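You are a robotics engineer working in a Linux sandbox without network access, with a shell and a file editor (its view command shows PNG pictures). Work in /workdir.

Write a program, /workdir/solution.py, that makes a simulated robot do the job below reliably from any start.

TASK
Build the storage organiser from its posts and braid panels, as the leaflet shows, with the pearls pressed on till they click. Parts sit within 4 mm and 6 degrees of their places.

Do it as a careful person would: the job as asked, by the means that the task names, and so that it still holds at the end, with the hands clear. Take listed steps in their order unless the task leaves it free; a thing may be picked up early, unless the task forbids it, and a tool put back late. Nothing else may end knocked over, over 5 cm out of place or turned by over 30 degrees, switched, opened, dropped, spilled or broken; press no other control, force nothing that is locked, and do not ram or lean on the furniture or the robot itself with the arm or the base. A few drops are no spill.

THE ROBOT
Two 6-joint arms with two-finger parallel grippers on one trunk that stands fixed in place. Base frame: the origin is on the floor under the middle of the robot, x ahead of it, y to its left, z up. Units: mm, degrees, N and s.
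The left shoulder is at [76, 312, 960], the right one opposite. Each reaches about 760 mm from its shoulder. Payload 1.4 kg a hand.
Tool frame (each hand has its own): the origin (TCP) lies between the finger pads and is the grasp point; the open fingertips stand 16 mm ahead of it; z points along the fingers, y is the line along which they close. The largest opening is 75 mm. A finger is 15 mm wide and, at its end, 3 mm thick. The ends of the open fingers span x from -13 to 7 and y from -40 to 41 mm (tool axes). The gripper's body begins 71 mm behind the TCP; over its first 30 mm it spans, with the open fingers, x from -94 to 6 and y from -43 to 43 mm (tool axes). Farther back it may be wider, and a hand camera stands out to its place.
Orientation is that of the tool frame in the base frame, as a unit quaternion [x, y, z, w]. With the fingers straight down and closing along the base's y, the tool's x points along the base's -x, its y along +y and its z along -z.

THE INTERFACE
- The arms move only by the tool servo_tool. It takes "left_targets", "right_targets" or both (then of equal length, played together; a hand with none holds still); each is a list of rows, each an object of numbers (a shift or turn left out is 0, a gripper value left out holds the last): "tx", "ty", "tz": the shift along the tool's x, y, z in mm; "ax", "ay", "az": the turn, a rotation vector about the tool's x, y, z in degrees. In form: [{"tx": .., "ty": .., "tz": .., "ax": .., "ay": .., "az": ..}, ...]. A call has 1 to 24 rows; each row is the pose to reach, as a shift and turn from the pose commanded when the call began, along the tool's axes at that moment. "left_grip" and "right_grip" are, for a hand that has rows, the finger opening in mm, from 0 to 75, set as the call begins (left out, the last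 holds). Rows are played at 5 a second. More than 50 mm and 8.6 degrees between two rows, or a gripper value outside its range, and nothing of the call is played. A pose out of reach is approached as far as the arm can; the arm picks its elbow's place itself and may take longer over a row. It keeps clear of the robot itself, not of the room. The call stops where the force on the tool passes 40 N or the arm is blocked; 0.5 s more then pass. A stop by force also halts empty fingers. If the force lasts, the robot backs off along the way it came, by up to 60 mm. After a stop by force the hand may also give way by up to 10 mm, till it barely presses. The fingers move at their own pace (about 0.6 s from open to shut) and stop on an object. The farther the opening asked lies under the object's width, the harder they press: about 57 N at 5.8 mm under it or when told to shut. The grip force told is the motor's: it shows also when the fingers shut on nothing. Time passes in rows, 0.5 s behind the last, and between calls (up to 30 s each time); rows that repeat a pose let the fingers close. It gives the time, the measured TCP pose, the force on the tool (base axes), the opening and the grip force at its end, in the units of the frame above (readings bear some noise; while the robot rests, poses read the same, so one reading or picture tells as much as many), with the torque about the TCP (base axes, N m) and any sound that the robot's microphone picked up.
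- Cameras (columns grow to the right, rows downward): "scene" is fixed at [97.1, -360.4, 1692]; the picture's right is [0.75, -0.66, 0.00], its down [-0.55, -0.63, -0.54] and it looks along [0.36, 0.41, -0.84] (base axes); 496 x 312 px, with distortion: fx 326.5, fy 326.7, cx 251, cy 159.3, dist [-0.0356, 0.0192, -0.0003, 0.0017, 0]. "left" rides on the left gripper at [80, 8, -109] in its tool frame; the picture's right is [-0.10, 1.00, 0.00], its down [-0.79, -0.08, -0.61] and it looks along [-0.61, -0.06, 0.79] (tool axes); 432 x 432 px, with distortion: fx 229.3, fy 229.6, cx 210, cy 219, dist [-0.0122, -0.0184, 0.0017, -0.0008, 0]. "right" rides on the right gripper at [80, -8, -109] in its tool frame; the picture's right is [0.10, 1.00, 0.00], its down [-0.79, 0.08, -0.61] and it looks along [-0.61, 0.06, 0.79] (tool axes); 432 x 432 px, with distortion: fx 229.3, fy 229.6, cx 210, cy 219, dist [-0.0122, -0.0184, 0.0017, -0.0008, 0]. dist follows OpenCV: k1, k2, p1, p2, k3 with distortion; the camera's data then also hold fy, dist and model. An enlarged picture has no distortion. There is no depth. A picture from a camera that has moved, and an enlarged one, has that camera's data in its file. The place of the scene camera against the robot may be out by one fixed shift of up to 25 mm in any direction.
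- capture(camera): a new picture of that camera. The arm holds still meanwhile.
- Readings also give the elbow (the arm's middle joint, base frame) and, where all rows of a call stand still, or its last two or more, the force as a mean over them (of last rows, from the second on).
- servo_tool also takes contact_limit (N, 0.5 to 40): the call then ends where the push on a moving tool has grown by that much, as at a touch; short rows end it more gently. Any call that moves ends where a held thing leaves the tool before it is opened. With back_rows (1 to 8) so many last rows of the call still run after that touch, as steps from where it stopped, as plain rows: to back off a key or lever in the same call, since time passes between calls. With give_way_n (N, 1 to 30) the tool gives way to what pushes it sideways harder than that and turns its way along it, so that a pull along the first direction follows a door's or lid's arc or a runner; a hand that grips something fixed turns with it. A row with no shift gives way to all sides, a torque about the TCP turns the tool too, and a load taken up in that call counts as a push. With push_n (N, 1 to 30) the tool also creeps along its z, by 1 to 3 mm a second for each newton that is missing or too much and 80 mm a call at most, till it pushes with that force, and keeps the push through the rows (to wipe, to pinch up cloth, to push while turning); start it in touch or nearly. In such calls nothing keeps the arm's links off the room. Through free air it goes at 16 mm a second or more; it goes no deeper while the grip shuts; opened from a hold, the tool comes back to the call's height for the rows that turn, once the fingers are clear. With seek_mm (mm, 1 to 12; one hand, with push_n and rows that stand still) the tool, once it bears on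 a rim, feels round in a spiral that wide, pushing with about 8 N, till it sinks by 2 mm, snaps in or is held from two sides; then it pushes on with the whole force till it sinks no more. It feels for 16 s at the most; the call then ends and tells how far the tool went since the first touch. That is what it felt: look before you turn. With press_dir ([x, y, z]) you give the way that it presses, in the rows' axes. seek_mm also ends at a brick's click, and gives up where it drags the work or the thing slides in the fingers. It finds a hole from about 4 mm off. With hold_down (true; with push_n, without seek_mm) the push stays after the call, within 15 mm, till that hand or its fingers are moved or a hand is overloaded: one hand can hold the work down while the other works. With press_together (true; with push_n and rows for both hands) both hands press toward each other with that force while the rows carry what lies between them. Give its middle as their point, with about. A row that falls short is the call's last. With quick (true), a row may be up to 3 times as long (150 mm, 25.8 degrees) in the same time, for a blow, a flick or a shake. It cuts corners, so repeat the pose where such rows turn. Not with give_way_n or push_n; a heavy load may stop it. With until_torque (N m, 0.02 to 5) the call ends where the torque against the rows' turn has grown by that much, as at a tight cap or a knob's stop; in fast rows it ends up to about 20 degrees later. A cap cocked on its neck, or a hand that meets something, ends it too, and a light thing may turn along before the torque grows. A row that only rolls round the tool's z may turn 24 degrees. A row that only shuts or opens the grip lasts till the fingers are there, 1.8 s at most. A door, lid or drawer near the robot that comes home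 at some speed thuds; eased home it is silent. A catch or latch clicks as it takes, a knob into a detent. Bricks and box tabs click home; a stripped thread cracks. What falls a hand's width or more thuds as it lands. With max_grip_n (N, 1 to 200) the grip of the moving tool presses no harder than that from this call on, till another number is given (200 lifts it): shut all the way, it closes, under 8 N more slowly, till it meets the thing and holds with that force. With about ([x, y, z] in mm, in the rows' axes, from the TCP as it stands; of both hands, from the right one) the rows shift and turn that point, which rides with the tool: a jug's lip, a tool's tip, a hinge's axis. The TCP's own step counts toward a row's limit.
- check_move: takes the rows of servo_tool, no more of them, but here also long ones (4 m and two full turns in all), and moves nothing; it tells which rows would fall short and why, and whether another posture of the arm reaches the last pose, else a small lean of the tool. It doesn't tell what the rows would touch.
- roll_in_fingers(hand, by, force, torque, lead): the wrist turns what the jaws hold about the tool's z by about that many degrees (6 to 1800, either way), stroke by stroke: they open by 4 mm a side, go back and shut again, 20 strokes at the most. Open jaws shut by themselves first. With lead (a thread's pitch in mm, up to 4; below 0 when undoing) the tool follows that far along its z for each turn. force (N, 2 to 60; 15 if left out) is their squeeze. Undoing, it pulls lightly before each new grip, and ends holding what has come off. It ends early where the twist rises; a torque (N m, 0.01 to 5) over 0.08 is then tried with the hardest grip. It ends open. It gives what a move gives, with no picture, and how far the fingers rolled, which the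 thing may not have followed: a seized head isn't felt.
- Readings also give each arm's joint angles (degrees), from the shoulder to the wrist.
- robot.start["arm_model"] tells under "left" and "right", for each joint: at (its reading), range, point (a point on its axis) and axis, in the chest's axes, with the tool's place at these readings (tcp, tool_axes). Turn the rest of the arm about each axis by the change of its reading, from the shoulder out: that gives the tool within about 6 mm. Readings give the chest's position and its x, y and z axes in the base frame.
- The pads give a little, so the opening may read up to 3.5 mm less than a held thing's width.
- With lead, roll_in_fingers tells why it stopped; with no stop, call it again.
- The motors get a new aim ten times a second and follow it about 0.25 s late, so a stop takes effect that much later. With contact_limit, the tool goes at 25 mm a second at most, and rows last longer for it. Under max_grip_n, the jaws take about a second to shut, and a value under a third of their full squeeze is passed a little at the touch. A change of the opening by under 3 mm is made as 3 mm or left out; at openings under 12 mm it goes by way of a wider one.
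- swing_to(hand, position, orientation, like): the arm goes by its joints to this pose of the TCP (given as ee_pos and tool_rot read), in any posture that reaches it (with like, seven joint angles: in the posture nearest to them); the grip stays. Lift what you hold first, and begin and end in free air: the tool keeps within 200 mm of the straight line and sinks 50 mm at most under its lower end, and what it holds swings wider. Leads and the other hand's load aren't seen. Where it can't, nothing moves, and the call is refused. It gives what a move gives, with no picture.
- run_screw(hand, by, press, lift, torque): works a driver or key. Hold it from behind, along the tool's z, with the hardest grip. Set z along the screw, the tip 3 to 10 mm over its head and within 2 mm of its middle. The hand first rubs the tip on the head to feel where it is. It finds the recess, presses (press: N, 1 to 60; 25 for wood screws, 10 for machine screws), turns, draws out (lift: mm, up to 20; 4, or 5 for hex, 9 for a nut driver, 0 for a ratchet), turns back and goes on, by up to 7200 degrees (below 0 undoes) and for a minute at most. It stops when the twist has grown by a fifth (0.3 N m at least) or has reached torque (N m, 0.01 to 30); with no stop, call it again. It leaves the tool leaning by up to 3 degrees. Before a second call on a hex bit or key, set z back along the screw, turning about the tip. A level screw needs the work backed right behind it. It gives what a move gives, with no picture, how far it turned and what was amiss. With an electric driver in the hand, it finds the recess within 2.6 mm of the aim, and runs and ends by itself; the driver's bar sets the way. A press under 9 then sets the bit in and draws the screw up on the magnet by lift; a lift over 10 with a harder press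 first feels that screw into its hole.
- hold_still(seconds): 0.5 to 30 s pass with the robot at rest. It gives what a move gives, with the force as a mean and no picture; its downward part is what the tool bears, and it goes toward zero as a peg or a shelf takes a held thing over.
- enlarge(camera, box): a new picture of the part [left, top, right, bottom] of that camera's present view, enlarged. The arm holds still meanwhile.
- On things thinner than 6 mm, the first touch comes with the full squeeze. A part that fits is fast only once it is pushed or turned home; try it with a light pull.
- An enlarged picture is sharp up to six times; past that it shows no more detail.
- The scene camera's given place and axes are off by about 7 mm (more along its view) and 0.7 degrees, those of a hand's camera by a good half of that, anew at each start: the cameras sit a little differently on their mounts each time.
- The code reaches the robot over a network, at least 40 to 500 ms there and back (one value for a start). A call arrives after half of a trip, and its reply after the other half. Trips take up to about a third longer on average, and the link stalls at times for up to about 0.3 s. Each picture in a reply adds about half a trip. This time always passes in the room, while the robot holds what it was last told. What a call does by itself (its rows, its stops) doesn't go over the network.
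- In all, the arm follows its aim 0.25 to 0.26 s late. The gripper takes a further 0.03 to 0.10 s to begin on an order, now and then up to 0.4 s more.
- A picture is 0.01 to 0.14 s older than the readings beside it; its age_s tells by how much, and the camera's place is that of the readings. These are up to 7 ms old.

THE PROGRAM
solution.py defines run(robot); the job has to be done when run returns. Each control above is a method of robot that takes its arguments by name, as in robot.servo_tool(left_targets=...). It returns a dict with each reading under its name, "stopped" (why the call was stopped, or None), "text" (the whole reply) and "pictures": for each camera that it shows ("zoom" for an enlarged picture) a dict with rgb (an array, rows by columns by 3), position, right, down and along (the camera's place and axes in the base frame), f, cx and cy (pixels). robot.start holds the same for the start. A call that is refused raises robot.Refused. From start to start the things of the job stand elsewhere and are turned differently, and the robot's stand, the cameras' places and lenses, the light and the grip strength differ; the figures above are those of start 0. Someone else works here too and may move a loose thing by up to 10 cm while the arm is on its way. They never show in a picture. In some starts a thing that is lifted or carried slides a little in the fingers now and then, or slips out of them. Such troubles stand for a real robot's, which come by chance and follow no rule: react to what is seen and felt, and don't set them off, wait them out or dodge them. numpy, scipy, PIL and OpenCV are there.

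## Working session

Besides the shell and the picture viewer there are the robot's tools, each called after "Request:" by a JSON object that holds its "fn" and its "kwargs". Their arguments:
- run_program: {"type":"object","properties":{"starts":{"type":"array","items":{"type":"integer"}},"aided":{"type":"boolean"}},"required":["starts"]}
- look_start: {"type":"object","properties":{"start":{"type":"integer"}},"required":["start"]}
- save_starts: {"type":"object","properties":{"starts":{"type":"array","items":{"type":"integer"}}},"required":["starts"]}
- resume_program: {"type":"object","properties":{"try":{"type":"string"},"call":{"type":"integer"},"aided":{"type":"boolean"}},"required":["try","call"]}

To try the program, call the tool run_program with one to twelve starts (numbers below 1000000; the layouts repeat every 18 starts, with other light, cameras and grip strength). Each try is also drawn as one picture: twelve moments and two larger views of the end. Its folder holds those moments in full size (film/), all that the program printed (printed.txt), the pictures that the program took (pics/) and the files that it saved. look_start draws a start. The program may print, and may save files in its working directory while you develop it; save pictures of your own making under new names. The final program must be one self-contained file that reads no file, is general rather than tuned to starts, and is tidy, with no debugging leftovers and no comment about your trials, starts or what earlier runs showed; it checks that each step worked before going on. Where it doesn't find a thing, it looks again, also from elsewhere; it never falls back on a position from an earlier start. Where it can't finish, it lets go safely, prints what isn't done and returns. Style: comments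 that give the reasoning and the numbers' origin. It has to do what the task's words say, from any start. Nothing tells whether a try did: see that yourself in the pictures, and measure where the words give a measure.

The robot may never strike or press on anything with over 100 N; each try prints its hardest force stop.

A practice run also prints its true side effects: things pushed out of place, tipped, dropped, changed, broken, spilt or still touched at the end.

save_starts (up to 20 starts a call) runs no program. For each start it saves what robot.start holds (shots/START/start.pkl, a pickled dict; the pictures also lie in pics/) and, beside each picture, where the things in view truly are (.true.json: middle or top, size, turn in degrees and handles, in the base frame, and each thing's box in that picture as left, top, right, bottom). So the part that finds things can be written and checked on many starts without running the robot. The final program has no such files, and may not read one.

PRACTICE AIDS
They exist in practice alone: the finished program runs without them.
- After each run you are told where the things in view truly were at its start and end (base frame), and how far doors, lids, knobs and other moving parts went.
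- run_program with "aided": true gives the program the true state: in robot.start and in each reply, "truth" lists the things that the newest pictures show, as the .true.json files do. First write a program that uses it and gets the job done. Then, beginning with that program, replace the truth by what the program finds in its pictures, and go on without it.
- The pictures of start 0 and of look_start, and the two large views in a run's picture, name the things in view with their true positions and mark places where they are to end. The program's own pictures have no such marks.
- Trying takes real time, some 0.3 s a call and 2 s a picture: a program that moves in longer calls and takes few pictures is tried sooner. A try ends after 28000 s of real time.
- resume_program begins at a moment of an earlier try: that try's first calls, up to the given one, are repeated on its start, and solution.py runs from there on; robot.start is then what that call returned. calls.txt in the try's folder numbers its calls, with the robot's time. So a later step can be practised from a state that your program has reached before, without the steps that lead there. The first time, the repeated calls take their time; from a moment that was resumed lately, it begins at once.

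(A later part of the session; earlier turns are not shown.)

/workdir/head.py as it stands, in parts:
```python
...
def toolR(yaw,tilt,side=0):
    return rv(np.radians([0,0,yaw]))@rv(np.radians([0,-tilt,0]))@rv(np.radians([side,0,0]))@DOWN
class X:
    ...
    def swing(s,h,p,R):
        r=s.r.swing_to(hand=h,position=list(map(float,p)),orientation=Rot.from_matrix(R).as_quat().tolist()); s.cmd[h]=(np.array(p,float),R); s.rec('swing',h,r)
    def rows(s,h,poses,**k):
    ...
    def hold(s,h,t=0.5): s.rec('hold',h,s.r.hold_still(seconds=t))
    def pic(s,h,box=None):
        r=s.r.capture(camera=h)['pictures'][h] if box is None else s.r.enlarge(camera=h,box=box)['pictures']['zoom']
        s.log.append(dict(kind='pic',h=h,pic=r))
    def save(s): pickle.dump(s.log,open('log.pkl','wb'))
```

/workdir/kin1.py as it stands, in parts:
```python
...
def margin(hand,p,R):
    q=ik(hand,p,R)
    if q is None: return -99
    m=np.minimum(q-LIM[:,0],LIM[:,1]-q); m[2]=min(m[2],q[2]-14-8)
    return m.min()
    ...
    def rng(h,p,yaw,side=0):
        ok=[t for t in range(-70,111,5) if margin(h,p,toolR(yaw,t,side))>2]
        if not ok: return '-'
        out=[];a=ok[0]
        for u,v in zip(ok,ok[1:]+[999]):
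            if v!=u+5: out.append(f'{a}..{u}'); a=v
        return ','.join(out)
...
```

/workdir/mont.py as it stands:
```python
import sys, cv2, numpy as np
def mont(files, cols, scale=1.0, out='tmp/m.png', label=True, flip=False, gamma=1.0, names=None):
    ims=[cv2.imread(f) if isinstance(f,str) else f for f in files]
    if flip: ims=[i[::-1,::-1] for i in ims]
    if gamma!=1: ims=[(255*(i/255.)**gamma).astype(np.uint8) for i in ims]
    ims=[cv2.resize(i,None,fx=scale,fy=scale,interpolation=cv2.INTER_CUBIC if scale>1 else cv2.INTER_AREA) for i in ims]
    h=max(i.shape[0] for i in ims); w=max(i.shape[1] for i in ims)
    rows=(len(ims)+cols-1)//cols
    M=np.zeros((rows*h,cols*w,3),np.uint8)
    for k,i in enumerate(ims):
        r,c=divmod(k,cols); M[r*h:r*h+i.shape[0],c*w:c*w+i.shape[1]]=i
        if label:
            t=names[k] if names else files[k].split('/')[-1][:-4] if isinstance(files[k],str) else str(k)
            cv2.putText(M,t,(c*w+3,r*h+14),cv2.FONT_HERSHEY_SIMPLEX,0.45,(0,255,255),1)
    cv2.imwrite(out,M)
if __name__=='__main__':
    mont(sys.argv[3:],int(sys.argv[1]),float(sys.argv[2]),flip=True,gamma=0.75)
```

```bash
cd /workdir
(cat head.py; sed -n '/^LIM/,/^if __name__/p' kin1.py | grep -v __name__; cat <<'E'
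def run(robot):
    x=X(robot); rng=np.random.default_rng(1)
    b=np.array([t['centre'] for t in robot.start['truth'] if 'base' in t['name']][0])
    x.swing('right',(280,-420,970),toolR(0,0))
    for h in ('left','right'):
        s=1 if h=='left' else -1
        n=0
        while n<22:
            R=toolR(rng.uniform(-110,110),rng.uniform(-25,45),rng.uniform(-15,15))
            a=np.radians(rng.uniform(14,28))
            look=R@np.array([-np.sin(a),0,np.cos(a)])
            cam=b+[0,0,8]+np.r_[rng.uniform(-30,30,2),0]-look*rng.uniform(200,300)
            p=cam-R@np.array([80,8*s,-109])
            low=min((p+R@np.array(v))[2] for v in [(0,0,16),(-94,43,-71),(-94,-43,-71),(100,0,-109)])
            if low<885 or margin(h,p,R)<4 or p[0]<280 or max((p+R@np.array(v))[0] for v in [(0,0,16),(-94,43,-71),(-94,-43,-71),(100,0,-109),(-44,0,-240)])>b[0]+150: continue
            try: x.swing(h,p,R)
            except robot.Refused as e: print('refused',e); continue
            x.hold(h); x.pic(h); n+=1
        x.swing(h,(280,420*s,970),toolR(0,0))
    x.save()
E
) > solution.py
```

```text
(no output)
```

Request:
{"fn": "run_program", "kwargs": {"starts": [0,7,8], "aided": true}}

```text
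start 0: the program ran to its end; ended at 133 s after 135 calls; force stops 0; side effects: none; picture: runs/006_start0/film.png
truly, at the start (base frame, mm): organiser base middle [500.0, 0.0, 757.0], turned -90.0 degrees; corner post middle [550.0, 411.0, 792.0], turned 36.0 degrees; corner post middle [649.0, 318.0, 783.0], turned -102.0 degrees; dark post middle [426.0, 285.0, 788.0], turned -13.0 degrees; dark post middle [504.0, 392.0, 788.0], turned -25.0 degrees; corner post middle [331.0, 265.0, 792.0], turned 146.0 degrees; corner post middle [611.0, 387.0, 792.0], turned 40.0 degrees; braid panel middle [580.0, -210.0, 780.0], turned -90.0 degrees; braid panel middle [515.0, -335.0, 780.0], turned -90.0 degrees; braid panel middle [450.0, -210.0, 780.0], turned -90.0 degrees; braid panel middle [385.0, -335.0, 780.0], turned -90.0 degrees; braid panel middle [450.0, -335.0, 780.0], turned -90.0 degrees; braid panel middle [515.0, -210.0, 780.0], turned -90.0 degrees; handle divider middle [580.0, -335.0, 803.0], turned -90.0 degrees; pearl finial middle [441.0, 429.0, 761.0], turned 15.0 degrees; pearl finial middle [501.0, 348.0, 761.0], turned 123.0 degrees
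truly, at the end (base frame, mm): organiser base middle [500.0, 0.0, 757.0], turned -90.0 degrees; corner post middle [550.0, 411.0, 792.0], turned 36.0 degrees; corner post middle [649.0, 318.0, 783.0], turned -102.0 degrees; dark post middle [426.0, 285.0, 788.0], turned -13.0 degrees; dark post middle [504.0, 392.0, 788.0], turned -25.0 degrees; corner post middle [331.0, 265.0, 792.0], turned 146.0 degrees; corner post middle [611.0, 387.0, 792.0], turned 40.0 degrees; braid panel middle [580.0, -210.0, 780.0], turned -90.0 degrees; braid panel middle [515.0, -335.0, 780.0], turned -90.0 degrees; braid panel middle [450.0, -210.0, 780.0], turned -90.0 degrees; braid panel middle [385.0, -335.0, 780.0], turned -90.0 degrees; braid panel middle [450.0, -335.0, 780.0], turned -90.0 degrees; braid panel middle [515.0, -210.0, 780.0], turned -90.0 degrees; handle divider middle [580.0, -335.0, 803.0], turned -90.0 degrees; pearl finial middle [441.0, 429.0, 761.0], turned 15.0 degrees; pearl finial middle [501.0, 348.0, 761.0], turned 123.0 degrees

start 7: the program ran to its end; ended at 116 s after 135 calls; force stops 0; side effects: none; picture: runs/006_start7/film.png
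truly, at the start (base frame, mm): organiser base middle [400.0, -50.0, 757.0], turned -90.0 degrees; corner post middle [340.0, 109.0, 792.0], turned 13.0 degrees; corner post middle [573.0, 341.0, 751.0], turned 111.0 degrees; dark post middle [318.0, 178.0, 788.0], turned 119.0 degrees; dark post middle [411.0, 338.0, 788.0], turned -4.0 degrees; corner post middle [565.0, 239.0, 783.0], turned 129.0 degrees; corner post middle [246.0, 226.0, 792.0], turned -122.0 degrees; braid panel middle [480.0, -260.0, 780.0], turned -90.0 degrees; braid panel middle [415.0, -385.0, 780.0], turned -90.0 degrees; braid panel middle [350.0, -260.0, 780.0], turned -90.0 degrees; braid panel middle [285.0, -385.0, 780.0], turned -90.0 degrees; braid panel middle [350.0, -385.0, 780.0], turned -90.0 degrees; braid panel middle [415.0, -260.0, 780.0], turned -90.0 degrees; handle divider middle [480.0, -385.0, 803.0], turned -90.0 degrees; pearl finial middle [514.0, 191.0, 761.0], turned -7.0 degrees; pearl finial middle [277.0, 306.0, 761.0], turned -117.0 degrees
truly, at the end (base frame, mm): organiser base middle [400.0, -50.0, 757.0], turned -90.0 degrees; corner post middle [340.0, 109.0, 792.0], turned 13.0 degrees; corner post middle [573.0, 341.0, 751.0], turned 111.0 degrees; dark post middle [318.0, 178.0, 788.0], turned 119.0 degrees; dark post middle [411.0, 338.0, 788.0], turned -4.0 degrees; corner post middle [565.0, 239.0, 783.0], turned 129.0 degrees; braid panel middle [480.0, -260.0, 780.0], turned -90.0 degrees; braid panel middle [415.0, -385.0, 780.0], turned -90.0 degrees; braid panel middle [350.0, -260.0, 780.0], turned -90.0 degrees; braid panel middle [285.0, -385.0, 780.0], turned -90.0 degrees; braid panel middle [350.0, -385.0, 780.0], turned -90.0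 degrees; braid panel middle [415.0, -260.0, 780.0], turned -90.0 degrees; handle divider middle [480.0, -385.0, 803.0], turned -90.0 degrees; pearl finial middle [514.0, 191.0, 761.0], turned -7.0 degrees; pearl finial middle [425.0, 106.0, 761.0], turned -81.0 degrees; pearl finial middle [359.0, 224.0, 761.0], turned 143.0 degrees

start 8: the program ran to its end; ended at 109 s after 135 calls; force stops 0; side effects: none; picture: runs/006_start8/film.png
truly, at the start (base frame, mm): organiser base middle [500.0, 50.0, 757.0], turned -90.0 degrees; corner post middle [451.0, 444.0, 792.0], turned -8.0 degrees; corner post middle [400.0, 387.0, 792.0], turned 95.0 degrees; dark post middle [531.0, 416.0, 788.0], turned -155.0 degrees; dark post middle [409.0, 244.0, 788.0], turned 170.0 degrees; corner post middle [597.0, 453.0, 792.0], turned 90.0 degrees; corner post middle [326.0, 151.0, 792.0], turned -96.0 degrees; braid panel middle [580.0, -160.0, 780.0], turned -90.0 degrees; braid panel middle [515.0, -285.0, 780.0], turned -90.0 degrees; braid panel middle [450.0, -160.0, 780.0], turned -90.0 degrees; braid panel middle [385.0, -285.0, 780.0], turned -90.0 degrees; braid panel middle [450.0, -285.0, 780.0], turned -90.0 degrees; braid panel middle [515.0, -160.0, 780.0], turned -90.0 degrees; handle divider middle [580.0, -285.0, 803.0], turned -90.0 degrees; pearl finial middle [396.0, 105.0, 761.0], turned -52.0 degrees; pearl finial middle [342.0, 336.0, 761.0], turned 119.0 degrees
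truly, at the end (base frame, mm): organiser base middle [500.0, 50.0, 757.0], turned -90.0 degrees; corner post middle [451.0, 444.0, 792.0], turned -8.0 degrees; corner post middle [400.0, 387.0, 792.0], turned 95.0 degrees; dark post middle [531.0, 416.0, 788.0], turned -155.0 degrees; dark post middle [409.0, 244.0, 788.0], turned 170.0 degrees; corner post middle [597.0, 453.0, 792.0], turned 90.0 degrees; corner post middle [326.0, 151.0, 792.0], turned -96.0 degrees; braid panel middle [580.0, -160.0, 780.0], turned -90.0 degrees; braid panel middle [515.0, -285.0, 780.0], turned -90.0 degrees; braid panel middle [450.0, -160.0, 780.0], turned -90.0 degrees; braid panel middle [385.0, -285.0, 780.0], turned -90.0 degrees; braid panel middle [450.0, -285.0, 780.0], turned -90.0 degrees; braid panel middle [515.0, -160.0, 780.0], turned -90.0 degrees; handle divider middle [580.0, -285.0, 803.0], turned -90.0 degrees; pearl finial middle [396.0, 105.0, 761.0], turned -52.0 degrees; pearl finial middle [342.0, 336.0, 761.0], turned 119.0 degrees
```

```bash
cd /workdir; ls runs; python3 mont.py 8 0.5 $(ls runs/*_start7/pics/*.png | sed -n '4,43p')
```

```text
002_start0
003_start0
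004_start0
005_start0
006_start0
006_start7
006_start8
```

View /workdir/tmp/m.png

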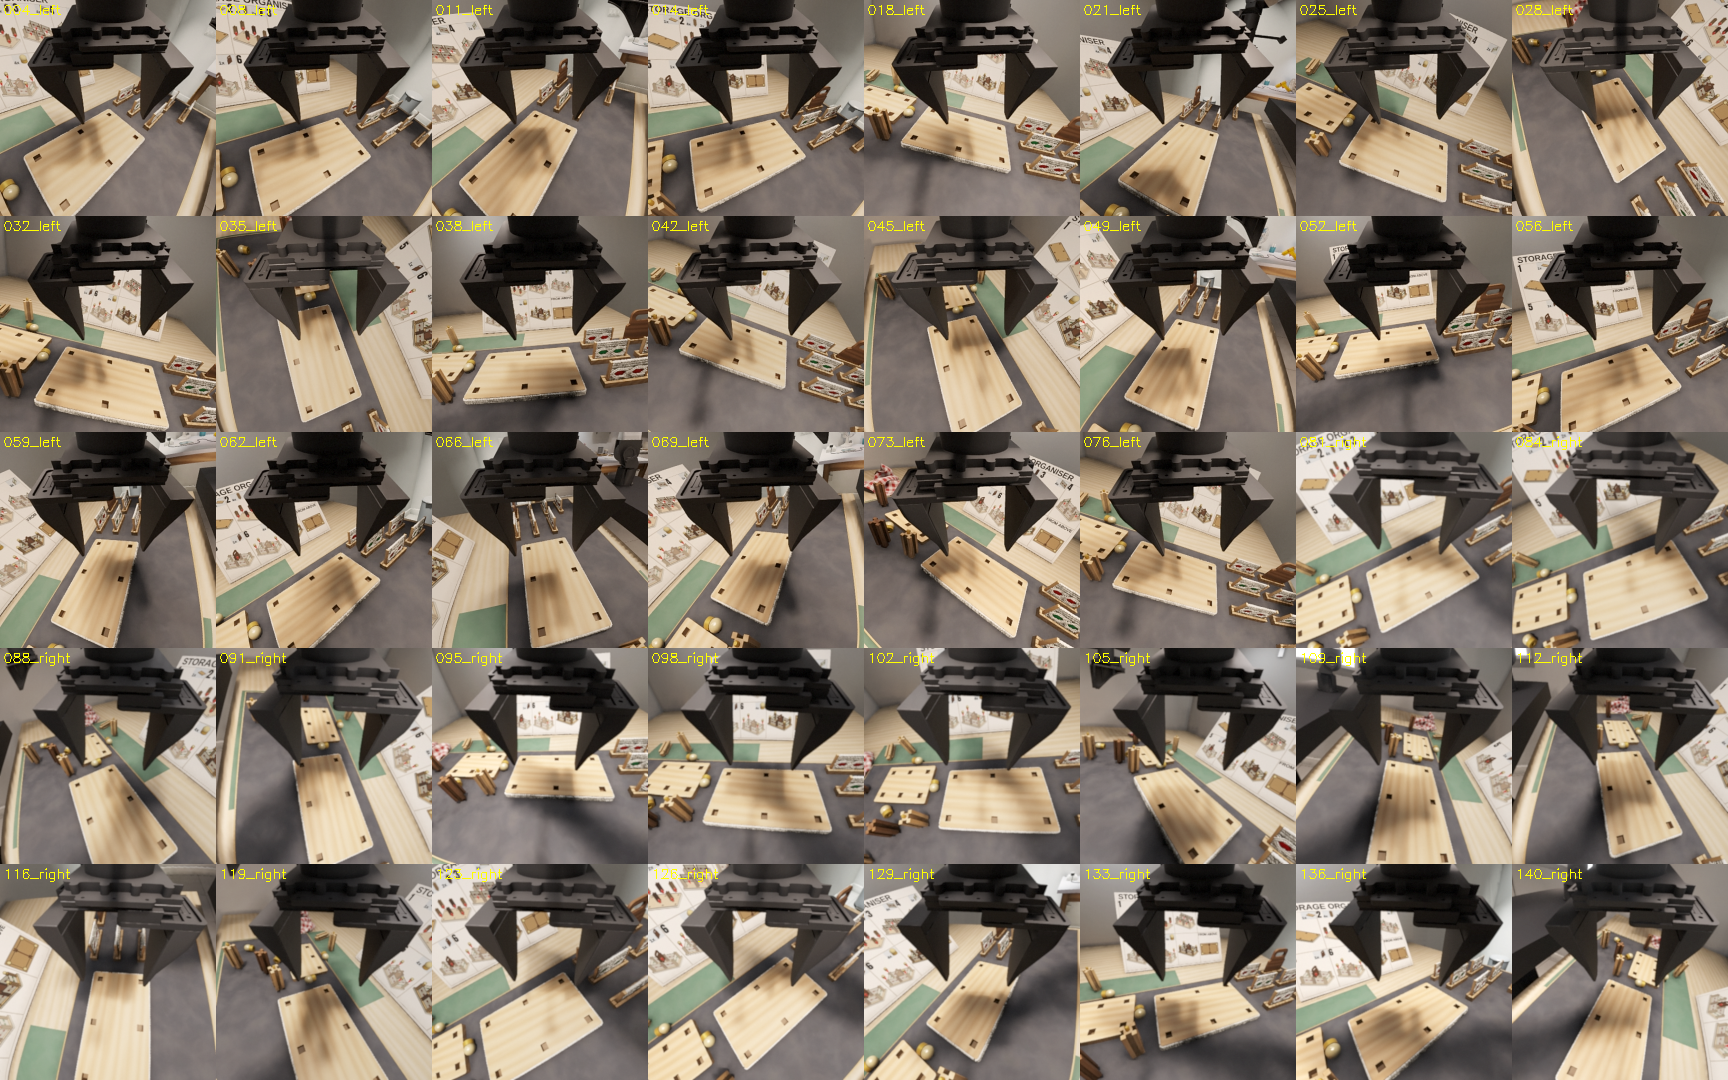

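```bash
cd /workdir; python3 - <<'E'
import pickle,numpy as np,cv2,glob
L=pickle.load(open('runs/006_start0/log.pkl','rb'))
def grid(im,s,x0,y0):
    im=cv2.resize(im,None,fx=s,fy=s,interpolation=cv2.INTER_CUBIC)
    for v in range(0,432,20):
        X=int((v-x0+.5)*s-.5);Y=int((v-y0+.5)*s-.5)
        if X>0: cv2.line(im,(X,0),(X,8),(0,255,255),1); cv2.putText(im,str(v),(X-10,20),0,0.35,(0,255,255),1)
        if Y>0: cv2.line(im,(0,Y),(8,Y),(0,255,255),1); cv2.putText(im,str(v),(10,Y+3),0,0.35,(0,255,255),1)
    return im
I=np.median([e['pic']['rgb'] for e in L if e['kind']=='pic' and e['h']=='left'],0)[...,::-1]
C=cv2.imread('runs/004_start0/pics/011_left.png').astype(float)
o=[grid((255*(i[170:432,20:412]/255)**0.5).astype(np.uint8),2.4,20,170) for i in (I,C)]
cv2.imwrite('tmp/m.png',np.hstack(o))
E
```

```text
(no output)
```

View /workdir/tmp/m.png

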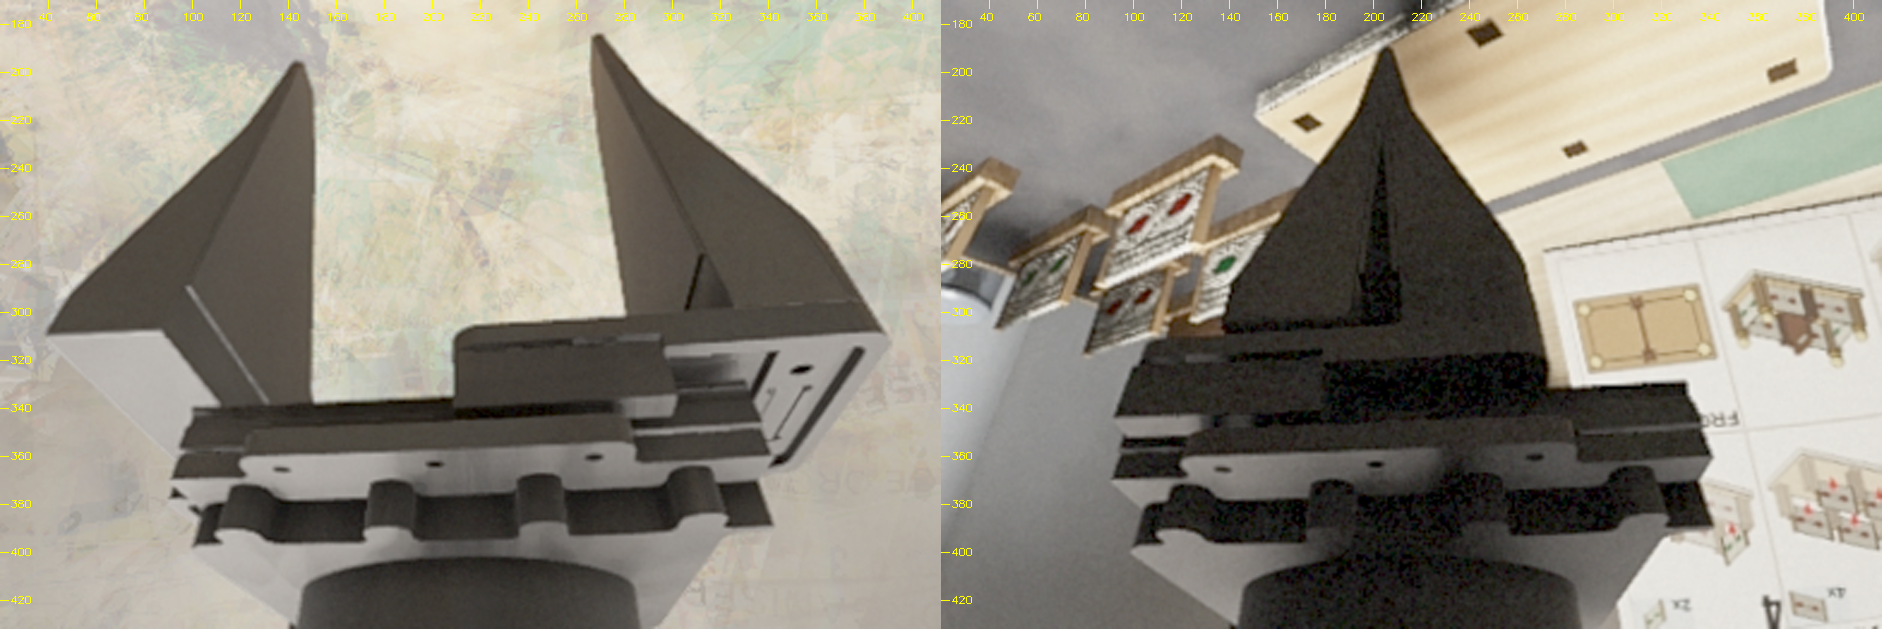

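```bash
cd /workdir; mkdir -p src; cat > src/a_geom.py <<'E'
import cv2
import numpy as np
from scipy.optimize import least_squares
from scipy.spatial import ConvexHull
from scipy.spatial.transform import Rotation

# ---------------------------------------------------------------- geometry
# A pose is a 4 x 4 matrix. Lengths are mm, angles degrees.

EX, EY, EZ = np.eye(3)


def turn(vector):
    return cv2.Rodrigues(np.radians(np.asarray(vector, float)))[0]


def turn_of(matrix):
    return np.degrees(Rotation.from_matrix(matrix).as_rotvec())


def pose(shift=(0, 0, 0), rot=None):
    out = np.eye(4)
    out[:3, 3] = shift
    if rot is not None:
        out[:3, :3] = rot
    return out


def pose6(six):
    return pose(six[:3], turn(six[3:6]))


def six_of(frame):
    return np.r_[frame[:3, 3], turn_of(frame[:3, :3])]


def flat(x, y, z, yaw):
    return pose((x, y, z), turn((0, 0, yaw)))


def inv(frame):
    return pose(-frame[:3, :3].T @ frame[:3, 3], frame[:3, :3].T)


def apply(frame, points):
    return np.asarray(points, float) @ frame[:3, :3].T + frame[:3, 3]


def shifted(frame, shift):
    return pose(frame[:3, 3] + shift, frame[:3, :3])


def yaw_of(frame):
    return np.degrees(np.arctan2(frame[1, 0], frame[0, 0]))


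def lean_of(frame):
    return np.degrees(np.arccos(np.clip(frame[2, 2], -1, 1)))


def wrap(angle, period=360.0):
    return (angle + period / 2) % period - period / 2


def unit(vector):
    return vector / np.maximum(np.linalg.norm(vector, axis=-1, keepdims=True), 1e-9)


def tool_axes(yaw, tilt, side=0.0):
    """Fingers down, leaned by tilt away from the camera and by side along the closing line."""
    return turn((0, 0, yaw)) @ turn((0, -tilt, 0)) @ turn((side, 0, 0)) @ np.diag([-1.0, 1, -1])


class Solid:
    """A convex body, kept as its corners and its faces (normal . point <= offset)."""

    def __init__(self, corners, faces=None):
        self.corners = np.asarray(corners, float)
        if faces is None:
            faces = np.unique(np.round(ConvexHull(self.corners).equations, 5), axis=0)
        self.faces = faces

    def at(self, frame):
        return Solid(apply(frame, self.corners), self.faces @ inv(frame))

    def hides(self, eye, points, grow=-0.15):
        """Whether the sight line from eye to each point passes through the body."""
        start = self.faces[:, :3] @ eye + self.faces[:, 3] - grow
        rate = (points - eye) @ self.faces[:, :3].T
        rate[np.abs(rate) < 1e-9] = 1e-9
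        cross = -start / rate
        enter = np.where(rate < 0, cross, 0).max(1)
        leave = np.where(rate > 0, cross, 1).min(1)
        return enter < leave

    def distance(self, points):
        """A lower bound of each point's distance, negative inside."""
        return (points @ self.faces[:, :3].T + self.faces[:, 3]).max(-1)


def box(x0, x1, y0, y1, z0, z1):
    return Solid([(x, y, z) for x in (x0, x1) for y in (y0, y1) for z in (z0, z1)])


def lines(segments, step):
    """Samples along straight edges: rows of point (3), direction (3) and polarity.

    Polarity +1 means that the picture is brighter on the left of the direction, as seen
    from the camera; 0 leaves it open.
    """
    rows = []
    for a, b, *sign in segments:
        a, b = np.array(a, float), np.array(b, float)
        length = np.linalg.norm(b - a)
        trim = min(0.22, 1.5 / length)
        for t in np.linspace(trim, 1 - trim, max(2, int(round(length / step)) + 1)):
            rows.append(np.r_[a + t * (b - a), (b - a) / length, sign[0] if sign else 0])
    return np.array(rows)


def ring(corners, sign=0):
    return [(a, b, sign) for a, b in zip(corners, list(corners[1:]) + [corners[0]])]


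def square(x, y, z, half):
    return [(x - half, y - half, z), (x + half, y - half, z),
            (x + half, y + half, z), (x - half, y + half, z)]


E
cat > vis0.py <<'E'
exec(open('/workdir/src/a_geom.py').read())
import pickle
class Pic:
    def __init__(s,raw):
        s.rgb=raw['rgb']; s.img=raw['rgb'].astype(np.float32)
        s.f=np.array([raw['f'],raw.get('fy',raw['f'])]); s.c=np.array([raw['cx'],raw['cy']]); s.dist=raw.get('dist')
        s.read=pose(raw['position'],Rotation.from_matrix(np.array([raw['right'],raw['down'],raw['along']]).T).as_matrix())
    def project(s,P):
        xy=P[...,:2]/np.maximum(P[...,2:],5)
        if s.dist is not None:
            k1,k2,p1,p2,_=s.dist; x,y=xy[...,0],xy[...,1]; r2=np.minimum(x*x+y*y,2.2)
            g=1+k1*r2+k2*r2*r2
            xy=np.stack([x*g+2*p1*x*y+p2*(r2+2*x*x),y*g+p1*(r2+2*y*y)+2*p2*x*y],-1)
        return xy*s.f+s.c
    def rays(s,uv):
        uv=np.asarray(uv,float); xy=(uv-s.c)/s.f
        for _ in range(8):
            P=np.concatenate([xy,np.ones(xy.shape[:-1]+(1,))],-1)*100
            xy=xy+(uv-s.project(P))/s.f
        return np.concatenate([xy,np.ones(xy.shape[:-1]+(1,))],-1)
    def sample(s,uv,img=None):
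        uv=uv.astype(np.float32)
        return cv2.remap(s.img if img is None else img,uv[...,0],uv[...,1],cv2.INTER_LINEAR,borderMode=cv2.BORDER_REPLICATE)
    def edges(s,P,D,pol,reach):
        uv=s.project(P); t=unit(s.project(P+0.2*D)-uv); n=np.c_[t[:,1],-t[:,0]]
        off=np.arange(-np.ceil(reach)-1.5,np.ceil(reach)+1.51,0.5)
        g=uv[:,None]+off[None,:,None]*n[:,None]
        prof=sum(s.sample(g+k*t[:,None]) for k in (-1,0,1))/3
        d=prof[:,4:]+prof[:,3:-1]-prof[:,1:-3]-prof[:,:-4]; off=off[2:-2]
        mag=np.linalg.norm(d,axis=2); sg=np.sign(d.sum(2))
        mag=np.where(sg*pol[:,None]<0,0,mag)
        peak=(mag[:,1:-1]>=mag[:,:-2])&(mag[:,1:-1]>mag[:,2:])
        rel=mag[:,1:-1]/(prof.sum(2)[:,3:-3]+60)
        k=np.argmax(peak*np.sqrt(rel)*np.exp(-0.5*(off[1:-1]/reach)**2),1); i=np.arange(len(k))
        a,b,c=mag[i,k],mag[i,k+1],mag[i,k+2]
        o=off[k+1]+0.25*np.clip((a-c)/np.minimum(a-2*b+c,-1e-6),-1,1)
        st=(peak*rel)[i,k]
        h,w=s.img.shape[:2]
        st*=(uv[:,0]>2)&(uv[:,0]<w-3)&(uv[:,1]>2)&(uv[:,1]<h-3)&(P[:,2]>20)
        return uv+o[:,None]*n,n,st,sg[i,k+1]
def draw(pic,uvs,scale=2,cols=((0,255,0),(0,0,255),(255,0,255)),gamma=0.75):
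    im=cv2.resize((255*(pic.rgb[...,::-1]/255.)**gamma).astype(np.uint8),None,fx=scale,fy=scale,interpolation=cv2.INTER_CUBIC)
    for uv,c in zip(uvs,cols):
        for u,v in uv:
            if abs(u)<5000 and abs(v)<5000: cv2.circle(im,(int(round((u+.5)*scale-.5)),int(round((v+.5)*scale-.5))),1,c,-1)
    return im
def load(path):
    import json
    d=json.load(open(path[:-4]+'.json')); d['rgb']=cv2.imread(path)[...,::-1].copy(); return Pic(d)
E
cat > tmp/g1.py <<'E'
import sys; sys.path.insert(0,'/workdir')
from vis0 import *
np.set_printoptions(precision=4,suppress=True,linewidth=200)
# nominal mount
M={}
for h in ('left','right'):
    A=[]
    for f in ('006_start0','006_start7','006_start8'):
        L=pickle.load(open(f'runs/{f}/log.pkl','rb'))
        for e0,e in zip(L,L[1:]):
            if e['kind']=='pic' and e['h']==h:
                A.append(six_of(inv(pose(e0['p'],Rotation.from_quat(e0['quat']).as_matrix()))@Pic(e['pic']).read))
    A=np.array(A); print(h,A.mean(0),A.std(0)); M[h]=pose6(A.mean(0)); print(M[h])
pic=load('runs/004_start0/pics/011_left.png')
def ray(uv): return M['left'][:3,:3]@pic.rays(uv)
c=M['left'][:3,3]
np.set_printoptions(precision=1)
for n,s,a,b in [('tip',-1,(144,195.8),(205.2,190)),('knee',-1,(124.2,223.3),(193.8,220)),('sh',-1,(49.2,295),(141.2,288.8)),('corner',-1,(39.6,308.7),(137.9,308.7)),('tip',1,(269.2,184.6),(207,190)),('knee',1,(287.5,208.8),(216.3,217)),('sh',1,(358.3,261.7),(261.3,274)),('corner',1,(390,312.5),(273,318))]:
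    ra,rb=ray(a),ray(b); t=np.linalg.lstsq(np.c_[ra,-rb],np.array([0,s*37.5,0]),rcond=None)[0]
    print(n,s,c+t[1]*rb)
for s,a in [(-1,(146,196)),(-1,(150.8,209.6)),(-1,(150.8,338)),(-1,(97,289)),(-1,(88,308)),(1,(267,185)),(1,(266.7,195)),(1,(280.8,301)),(1,(312,275))]:
    r=ray(a); print(s,c+r*(s*37.5-c[1])/r[1])
E
python3 tmp/g1.py
```

```text
left [  80.1621    7.8579 -109.4143  -28.4453  -31.3711   91.7638] [0.2513 0.2441 0.1873 0.0716 0.0744 0.0584]
[[  -0.0975   -0.787    -0.6092   80.1621]
 [   0.9952   -0.0771   -0.0597    7.8579]
 [   0.       -0.6122    0.7907 -109.4143]
 [   0.        0.        0.        1.    ]]
right [  79.9872   -7.7634 -109.8371  -30.5687  -27.7185   81.1088] [0.3177 0.3499 0.1892 0.0756 0.059  0.0643]
[[   0.0973   -0.787    -0.6092   79.9872]
 [   0.9953    0.0769    0.0596   -7.7634]
 [  -0.0001   -0.6121    0.7908 -109.8371]
 [   0.        0.        0.        1.    ]]
tip -1 [10.5 -1.8  9.6]
knee -1 [  7.3  -7.8 -14.7]
sh -1 [  8.5 -25.6 -56.5]
corner -1 [  9.1 -24.5 -65.2]
tip 1 [ 9.3 -0.9 11.6]
knee 1 [  6.5   4.  -12.5]
sh 1 [  7.3  20.7 -52.2]
corner 1 [  7.4  21.4 -70.2]
-1 [ 11.  -37.5   7.7]
-1 [  0.4 -37.5   8.6]
-1 [-45.8 -37.5 -49.5]
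-1 [ 17.  -37.5 -61.8]
-1 [ 17.2 -37.5 -69.2]
1 [ 3.5 37.5 21.4]
1 [-3.6 37.5 20.6]
1 [-43.3  37.5 -32.8]
1 [ 11.8  37.5 -57.5]
```

```bash
cd /workdir; cat > tmp/g2.py <<'E'
import sys; sys.path.insert(0,'/workdir')
from vis0 import *
np.set_printoptions(precision=2,suppress=True,linewidth=200)
def mount(s): return pose((80.1,7.8*s,-109.6),Rotation.from_matrix(np.array([[-0.0974*s,-0.787,-0.6092],[0.9952,-0.077*s,-0.0597*s],[0,-0.6122,0.7907]])).as_matrix())
def model(g,w):
    segs=[]
    for s in (-1,1):
        y=lambda v:s*(w/2+v)
        A=(g[0],y(0),10);B=(g[1],y(0),-30);T=(7,y(g[2]),11);K=(7,y(g[3]),-10);K2=(7,y(g[4]),-16);S=(7.5,y(g[5]),-48)
        if w>10: segs+=[(A,B,-s)]
        segs+=[(T,K,s),(K2,S,s)]
        segs+=[((g[6],y(0.2),14),(g[6],y(1.4),14),s)] 
    return segs
def samp(g,w):
    rows=[]
    for a,b,p in model(g,w):
        a=np.array(a);b=np.array(b); n=10 if np.linalg.norm(a-b)>5 else 2
        for t in np.linspace(.1,.9,n): rows.append(np.r_[a+t*(b-a),unit(b-a),p])
    return np.array(rows)
items=[]
for i in range(18):
    st=pickle.load(open(f'shots/{i}/start.pkl','rb'))
    for h,s in (('left',1),('right',-1)): items.append((Pic(st['pictures'][h]),s,75,len(items)))
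items.append((load('runs/004_start0/pics/011_left.png'),1,0,0))
items.append((load('runs/003_start0/pics/020_right.png'),-1,0,1))
g=np.array([-5,-38,1.5,5,7,21,7.]); E=np.zeros((36,6)); sig=np.array([2.3]*3+[.25]*3)
def cam(s,e): m=mount(s); return inv(pose(m[:3,3]+e[:3],turn(e[3:])@m[:3,:3]))
for reach in (12,8,5,3,2,2):
    obs=[]
    for pic,s,w,k in items:
        S=samp(g,w); C=cam(s,E[k]); obs.append(pic.edges(apply(C,S[:,:3]),S[:,3:6]@C[:3,:3].T,S[:,6],reach))
    def res1(g,e,it,o,S=None):
        S=samp(g,it[2]) if S is None else S
        return ((it[0].project(apply(cam(it[1],e),S[:,:3]))-o[0])*o[1]).sum(1)*(o[2]>0.03)
    # GN with block jacobian
    for _ in range(4):
        H=np.zeros((7+216,)*2); b=np.zeros(7+216); SS={w:[samp(g+1e-3*d,w) for d in np.r_[np.zeros((1,7)),np.eye(7)]] for w in (0,75)}
        rr=[]
        for it,o in zip(items,obs):
            k=it[3]; S=SS[it[2]]; r=res1(g,E[k],it,o,S[0]); rr.append(r)
            J=np.array([(res1(g,E[k],it,o,S[j+1])-r)/1e-3 for j in range(7)]+[(res1(g,E[k]+1e-3*d,it,o,S[0])-r)/1e-3 for d in np.eye(6)]).T
            w=1/(1+(r/(0.25*reach))**2)/0.3**2; ix=np.r_[0:7,7+6*k:13+6*k]
            H[np.ix_(ix,ix)]+=J.T@(w[:,None]*J); b[ix]+=J.T@(w*r)
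        pr=np.r_[np.ones(7)*1e-3,np.tile(1/sig**2,36)]; x=np.r_[np.zeros(7),E.ravel()]
        d=-np.linalg.solve(H+np.diag(pr),b+pr*x); g=g+d[:7]; E+=d[7:].reshape(-1,6)
    print(reach,g,np.median(np.abs(np.concatenate(rr))))
print(E[::2].mean(0),E[1::2].mean(0),E.std(0)); print(E[:6])
from mont import mont
ims=[]
for j in (0,1,15,22,36,37):
    pic,s,w,k=items[j]; S=samp(g,w); ims.append(draw(pic,[pic.project(apply(cam(s,E[k]),S[:,:3]))],2)[320:660,60:800])
mont(ims,2,1.0)
E
python3 tmp/g2.py
```

```text
12 [-13.22 -40.34   2.1    5.92   7.86  20.78   5.88] 0.23787084649297519
8 [-11.91 -38.33   1.67   5.32   6.72  19.52   5.48] 0.1366837367024781
5 [-11.55 -38.22   1.73   5.35   6.7   19.48   5.4 ] 0.1194322490684692
3 [-11.59 -38.17   1.82   5.49   6.92  19.77   5.62] 0.11124152168814339
2 [-11.71 -38.17   1.9    5.58   7.07  19.91   5.78] 0.10067060801629088
2 [-11.69 -38.11   1.91   5.59   7.08  19.91   5.78] 0.09566527006634101
[-1.45  0.04  0.36 -0.19  0.07  0.11] [ 0.07  0.06 -0.8  -0.08 -0.01 -0.07] [2.89 2.27 3.86 0.28 0.23 0.18]
[[-2.4   2.44  1.57 -0.05 -0.33  0.27]
 [ 4.58  1.91 -2.73 -1.11 -0.47 -0.39]
 [-2.6   4.28  1.52 -0.26  0.12  0.11]
 [-2.94 -0.97  1.59 -0.23  0.05  0.03]
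 [-2.65  0.64 -2.11 -0.18  0.43 -0.01]
 [ 1.41 -0.2  -5.54  0.23 -0.05  0.15]]
```

View /workdir/tmp/m.png

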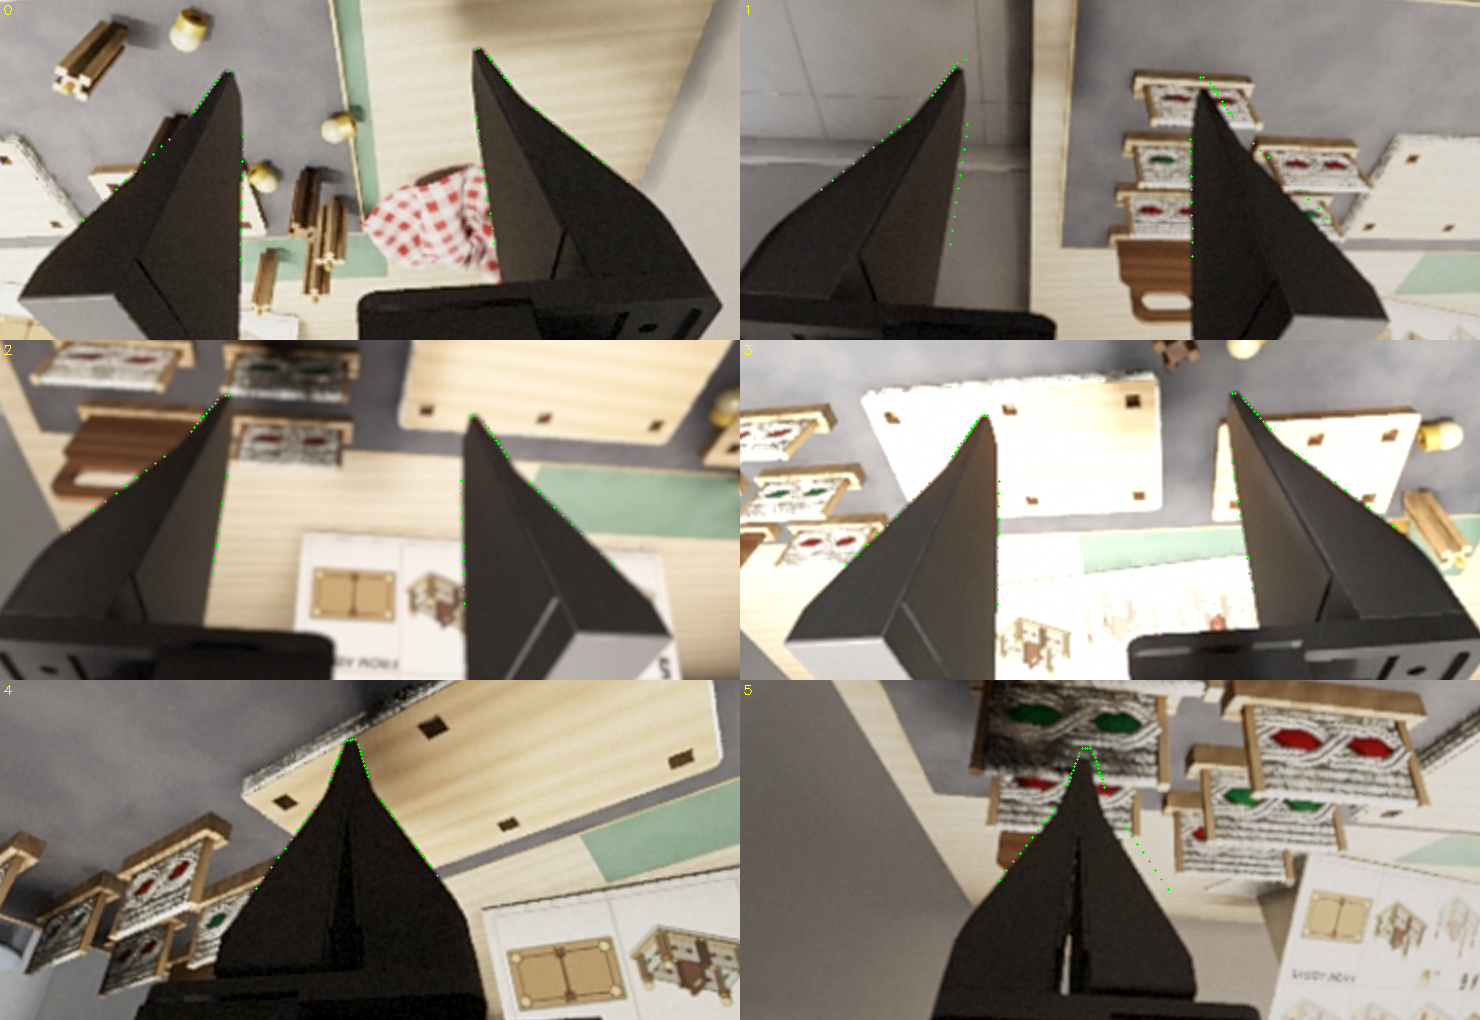

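```bash
cd /workdir
cat >> vis0.py <<'E'
def mount(s): return pose((80.1,7.8*s,-109.6),Rotation.from_matrix(np.array([[-0.0974*s,-0.787,-0.6092],[0.9952,-0.077*s,-0.0597*s],[0,-0.6122,0.7907]])).as_matrix())
def fingers(w):
    out=[]
    for s in (-1,1):
        y=lambda v:s*(w/2+v)
        out.append(Solid([(7,y(0),15),(7,y(2),15),(-8,y(0),15),(-8,y(2),15),(-46,y(0),-42),(8,y(22),-54),(8,y(0),-72),(8,y(23),-72),(-60,y(0),-72),(-60,y(23),-72)]))
    out.append(box(-94,8,-62,62,-130,-64))
    return out
def fit(resid,x0,sig,scale,it=4,prior0=None):
    x=x0.copy(); p0=np.zeros_like(x) if prior0 is None else prior0
    for _ in range(it):
        r=resid(x); J=np.array([(resid(x+1e-3*d)-r)/1e-3 for d in np.eye(len(x))]).T
        w=1/(1+(r/scale)**2)**2/0.3**2
        H=J.T@(w[:,None]*J)+np.diag(1/sig**2)
        x=x-np.linalg.solve(H,J.T@(w*r)+(x-p0)/sig**2)
    return x,r,np.linalg.inv(H)
E
cat > tmp/b1.py <<'E'
import sys; sys.path.insert(0,'/workdir')
from vis0 import *
np.set_printoptions(precision=2,suppress=True,linewidth=200)
def holes(px,py,h): return lines([s for x in (-px,px) for y in (-py,0,py) for s in ring(square(x,y,0,h),-1)],3)
def outline(a,b,z): return lines([((-a+8,-b,z),(a-8,-b,z),1),((a,-b+8,z),(a,b-8,z),1),((a-8,b,z),(-a+8,b,z),1),((-a,b-8,z),(-a,-b+8,z),1)],8)
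def rect(pic,cam,xs,ys,z,sol):
    G=np.stack(np.broadcast_arrays(xs[:,None],ys[None],z),-1).astype(float); Pc=apply(inv(cam),G); uv=pic.project(Pc)
    ok=(uv>0).all(-1)&(uv<431).all(-1)&(Pc[...,2]>30)
    for s in sol: ok&=~s.hides(np.zeros(3),Pc.reshape(-1,3),3).reshape(ok.shape)
    return pic.sample(uv),ok
OUT={}
from mont import mont
for f,b in (('006_start0',(500,0)),('006_start7',(400,-50)),('006_start8',(500,50))):
    L=pickle.load(open(f'runs/{f}/log.pkl','rb')); ims=[]
    for h,s in (('left',1),('right',-1)):
        sol=[x.at(inv(mount(s))) for x in fingers(75)]; rows=[]
        for e0,e in zip(L,L[1:]):
            if e['kind']!='pic' or e['h']!=h: continue
            pic=Pic(e['pic']); xs=b[0]+np.arange(-140,141,2.); ys=b[1]+np.arange(-190,191,2.)
            im,ok=rect(pic,pic.read,xs,ys,765,sol); g=np.log(im[...,0]+15); g=np.clip(g-np.median(g[ok]),-.6,.6)*ok
            best=(-1e9,)
            for yaw in range(-10,11,2):
                X,Y=np.meshgrid(np.arange(-94,95,2.),np.arange(-144,145,2.),indexing='ij'); c,s_=np.cos(np.radians(yaw)),np.sin(np.radians(yaw))
                d=np.maximum(abs(c*X+s_*Y)-71,abs(-s_*X+c*Y)-121); T=(-np.sign(d)*(abs(d)<14)).astype(np.float32); T-=(T!=0)*T.sum()/(T!=0).sum()
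                R=cv2.matchTemplate(g.astype(np.float32),T,cv2.TM_CCORR); i,j=np.unravel_index(R.argmax(),R.shape)
                best=max(best,(R.max(),xs[i+47],ys[j+72],yaw))
            B0=inv(pic.read)@flat(best[1],best[2],765,best[3]); x=np.zeros(6)
            for S,reach in [(outline(70.5,120.5,-3),14),(outline(70.5,120.5,-3),7),(holes(50,100,6.2),5),(holes(50,100,6.2),3),(holes(50,100,6.2),2),(holes(50,100,6.2),1.5)]:
                B=B0@pose6(x); P=apply(B,S[:,:3]); m,n,st,sg=pic.edges(P,S[:,3:6]@B[:3,:3].T,S[:,6],reach)
                ok=st>0.04
                for q in sol: ok&=~q.hides(np.zeros(3),P,4)
                x,r,C=fit(lambda x:((pic.project(apply(B0@pose6(x),S[ok,:3]))-m[ok])*n[ok]).sum(1),x,np.array([15,15,8,3,3,3.]),reach*0.6)
            B=B0@pose6(x); rows.append(dict(pic=pic,B=B,q=np.array(e0['q'])[[0,1,3,4,5,6]],cmd=e0['cmd'],n=(abs(r)<.6).sum(),tot=ok.sum(),C=C,m=m[ok],nrm=n[ok],ok=ok,r=r,sg=sg[ok]))
            ims.append(draw(pic,[pic.project(apply(B,holes(50,100,6.2)[:,:3])),pic.project(apply(B,outline(70.5,120.5,-3)[:,:3]))],1)[:280])
        print(f,h,[(int(r['n']),int(r['tot'])) for r in rows]); OUT[f,h]=rows
    if f=='006_start0': mont(ims[::4][:8],4,1.0)
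pickle.dump(OUT,open('tmp/calib.pkl','wb'))
E
python3 tmp/b1.py
```

```text
006_start0 left [(107, 107), (119, 120), (113, 120), (98, 98), (118, 120), (100, 100), (119, 120), (118, 120), (100, 100), (119, 120), (89, 89), (97, 100), (115, 120), (111, 112), (98, 100), (113, 120), (105, 108), (100, 100), (76, 80), (112, 114), (117, 120), (94, 100)]
006_start0 right [(87, 91), (117, 120), (105, 106), (100, 105), (95, 100), (111, 117), (88, 88), (120, 120), (99, 100), (103, 109), (120, 120), (106, 114), (105, 105), (100, 100), (118, 120), (120, 120), (112, 120), (100, 100), (104, 104), (120, 120), (97, 100), (92, 100)]
006_start7 left [(114, 120), (113, 120), (97, 103), (115, 120), (100, 100), (28, 54), (100, 100), (96, 97), (120, 120), (100, 100), (120, 120), (100, 100), (100, 100), (119, 120), (120, 120), (118, 119), (115, 120), (104, 109), (120, 120), (97, 100), (112, 120), (94, 101)]
006_start7 right [(100, 100), (105, 107), (87, 100), (107, 111), (75, 99), (101, 120), (113, 120), (89, 120), (98, 115), (106, 120), (72, 72), (83, 86), (112, 120), (107, 109), (82, 99), (76, 100), (89, 120), (85, 100), (90, 110), (105, 112), (107, 109), (98, 100)]
006_start8 left [(100, 100), (120, 120), (98, 100), (115, 120), (91, 91), (120, 120), (120, 120), (100, 100), (120, 120), (119, 120), (100, 100), (112, 112), (100, 100), (81, 81), (110, 111), (91, 93), (108, 108), (111, 115), (110, 115), (99, 100), (112, 120), (94, 100)]
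006_start8 right [(115, 115), (79, 93), (112, 120), (120, 120), (118, 119), (80, 80), (111, 119), (90, 100), (106, 117), (99, 100), (99, 107), (103, 103), (118, 120), (120, 120), (93, 100), (97, 100), (109, 111), (119, 120), (104, 109), (119, 120), (70, 80), (99, 100)]
```

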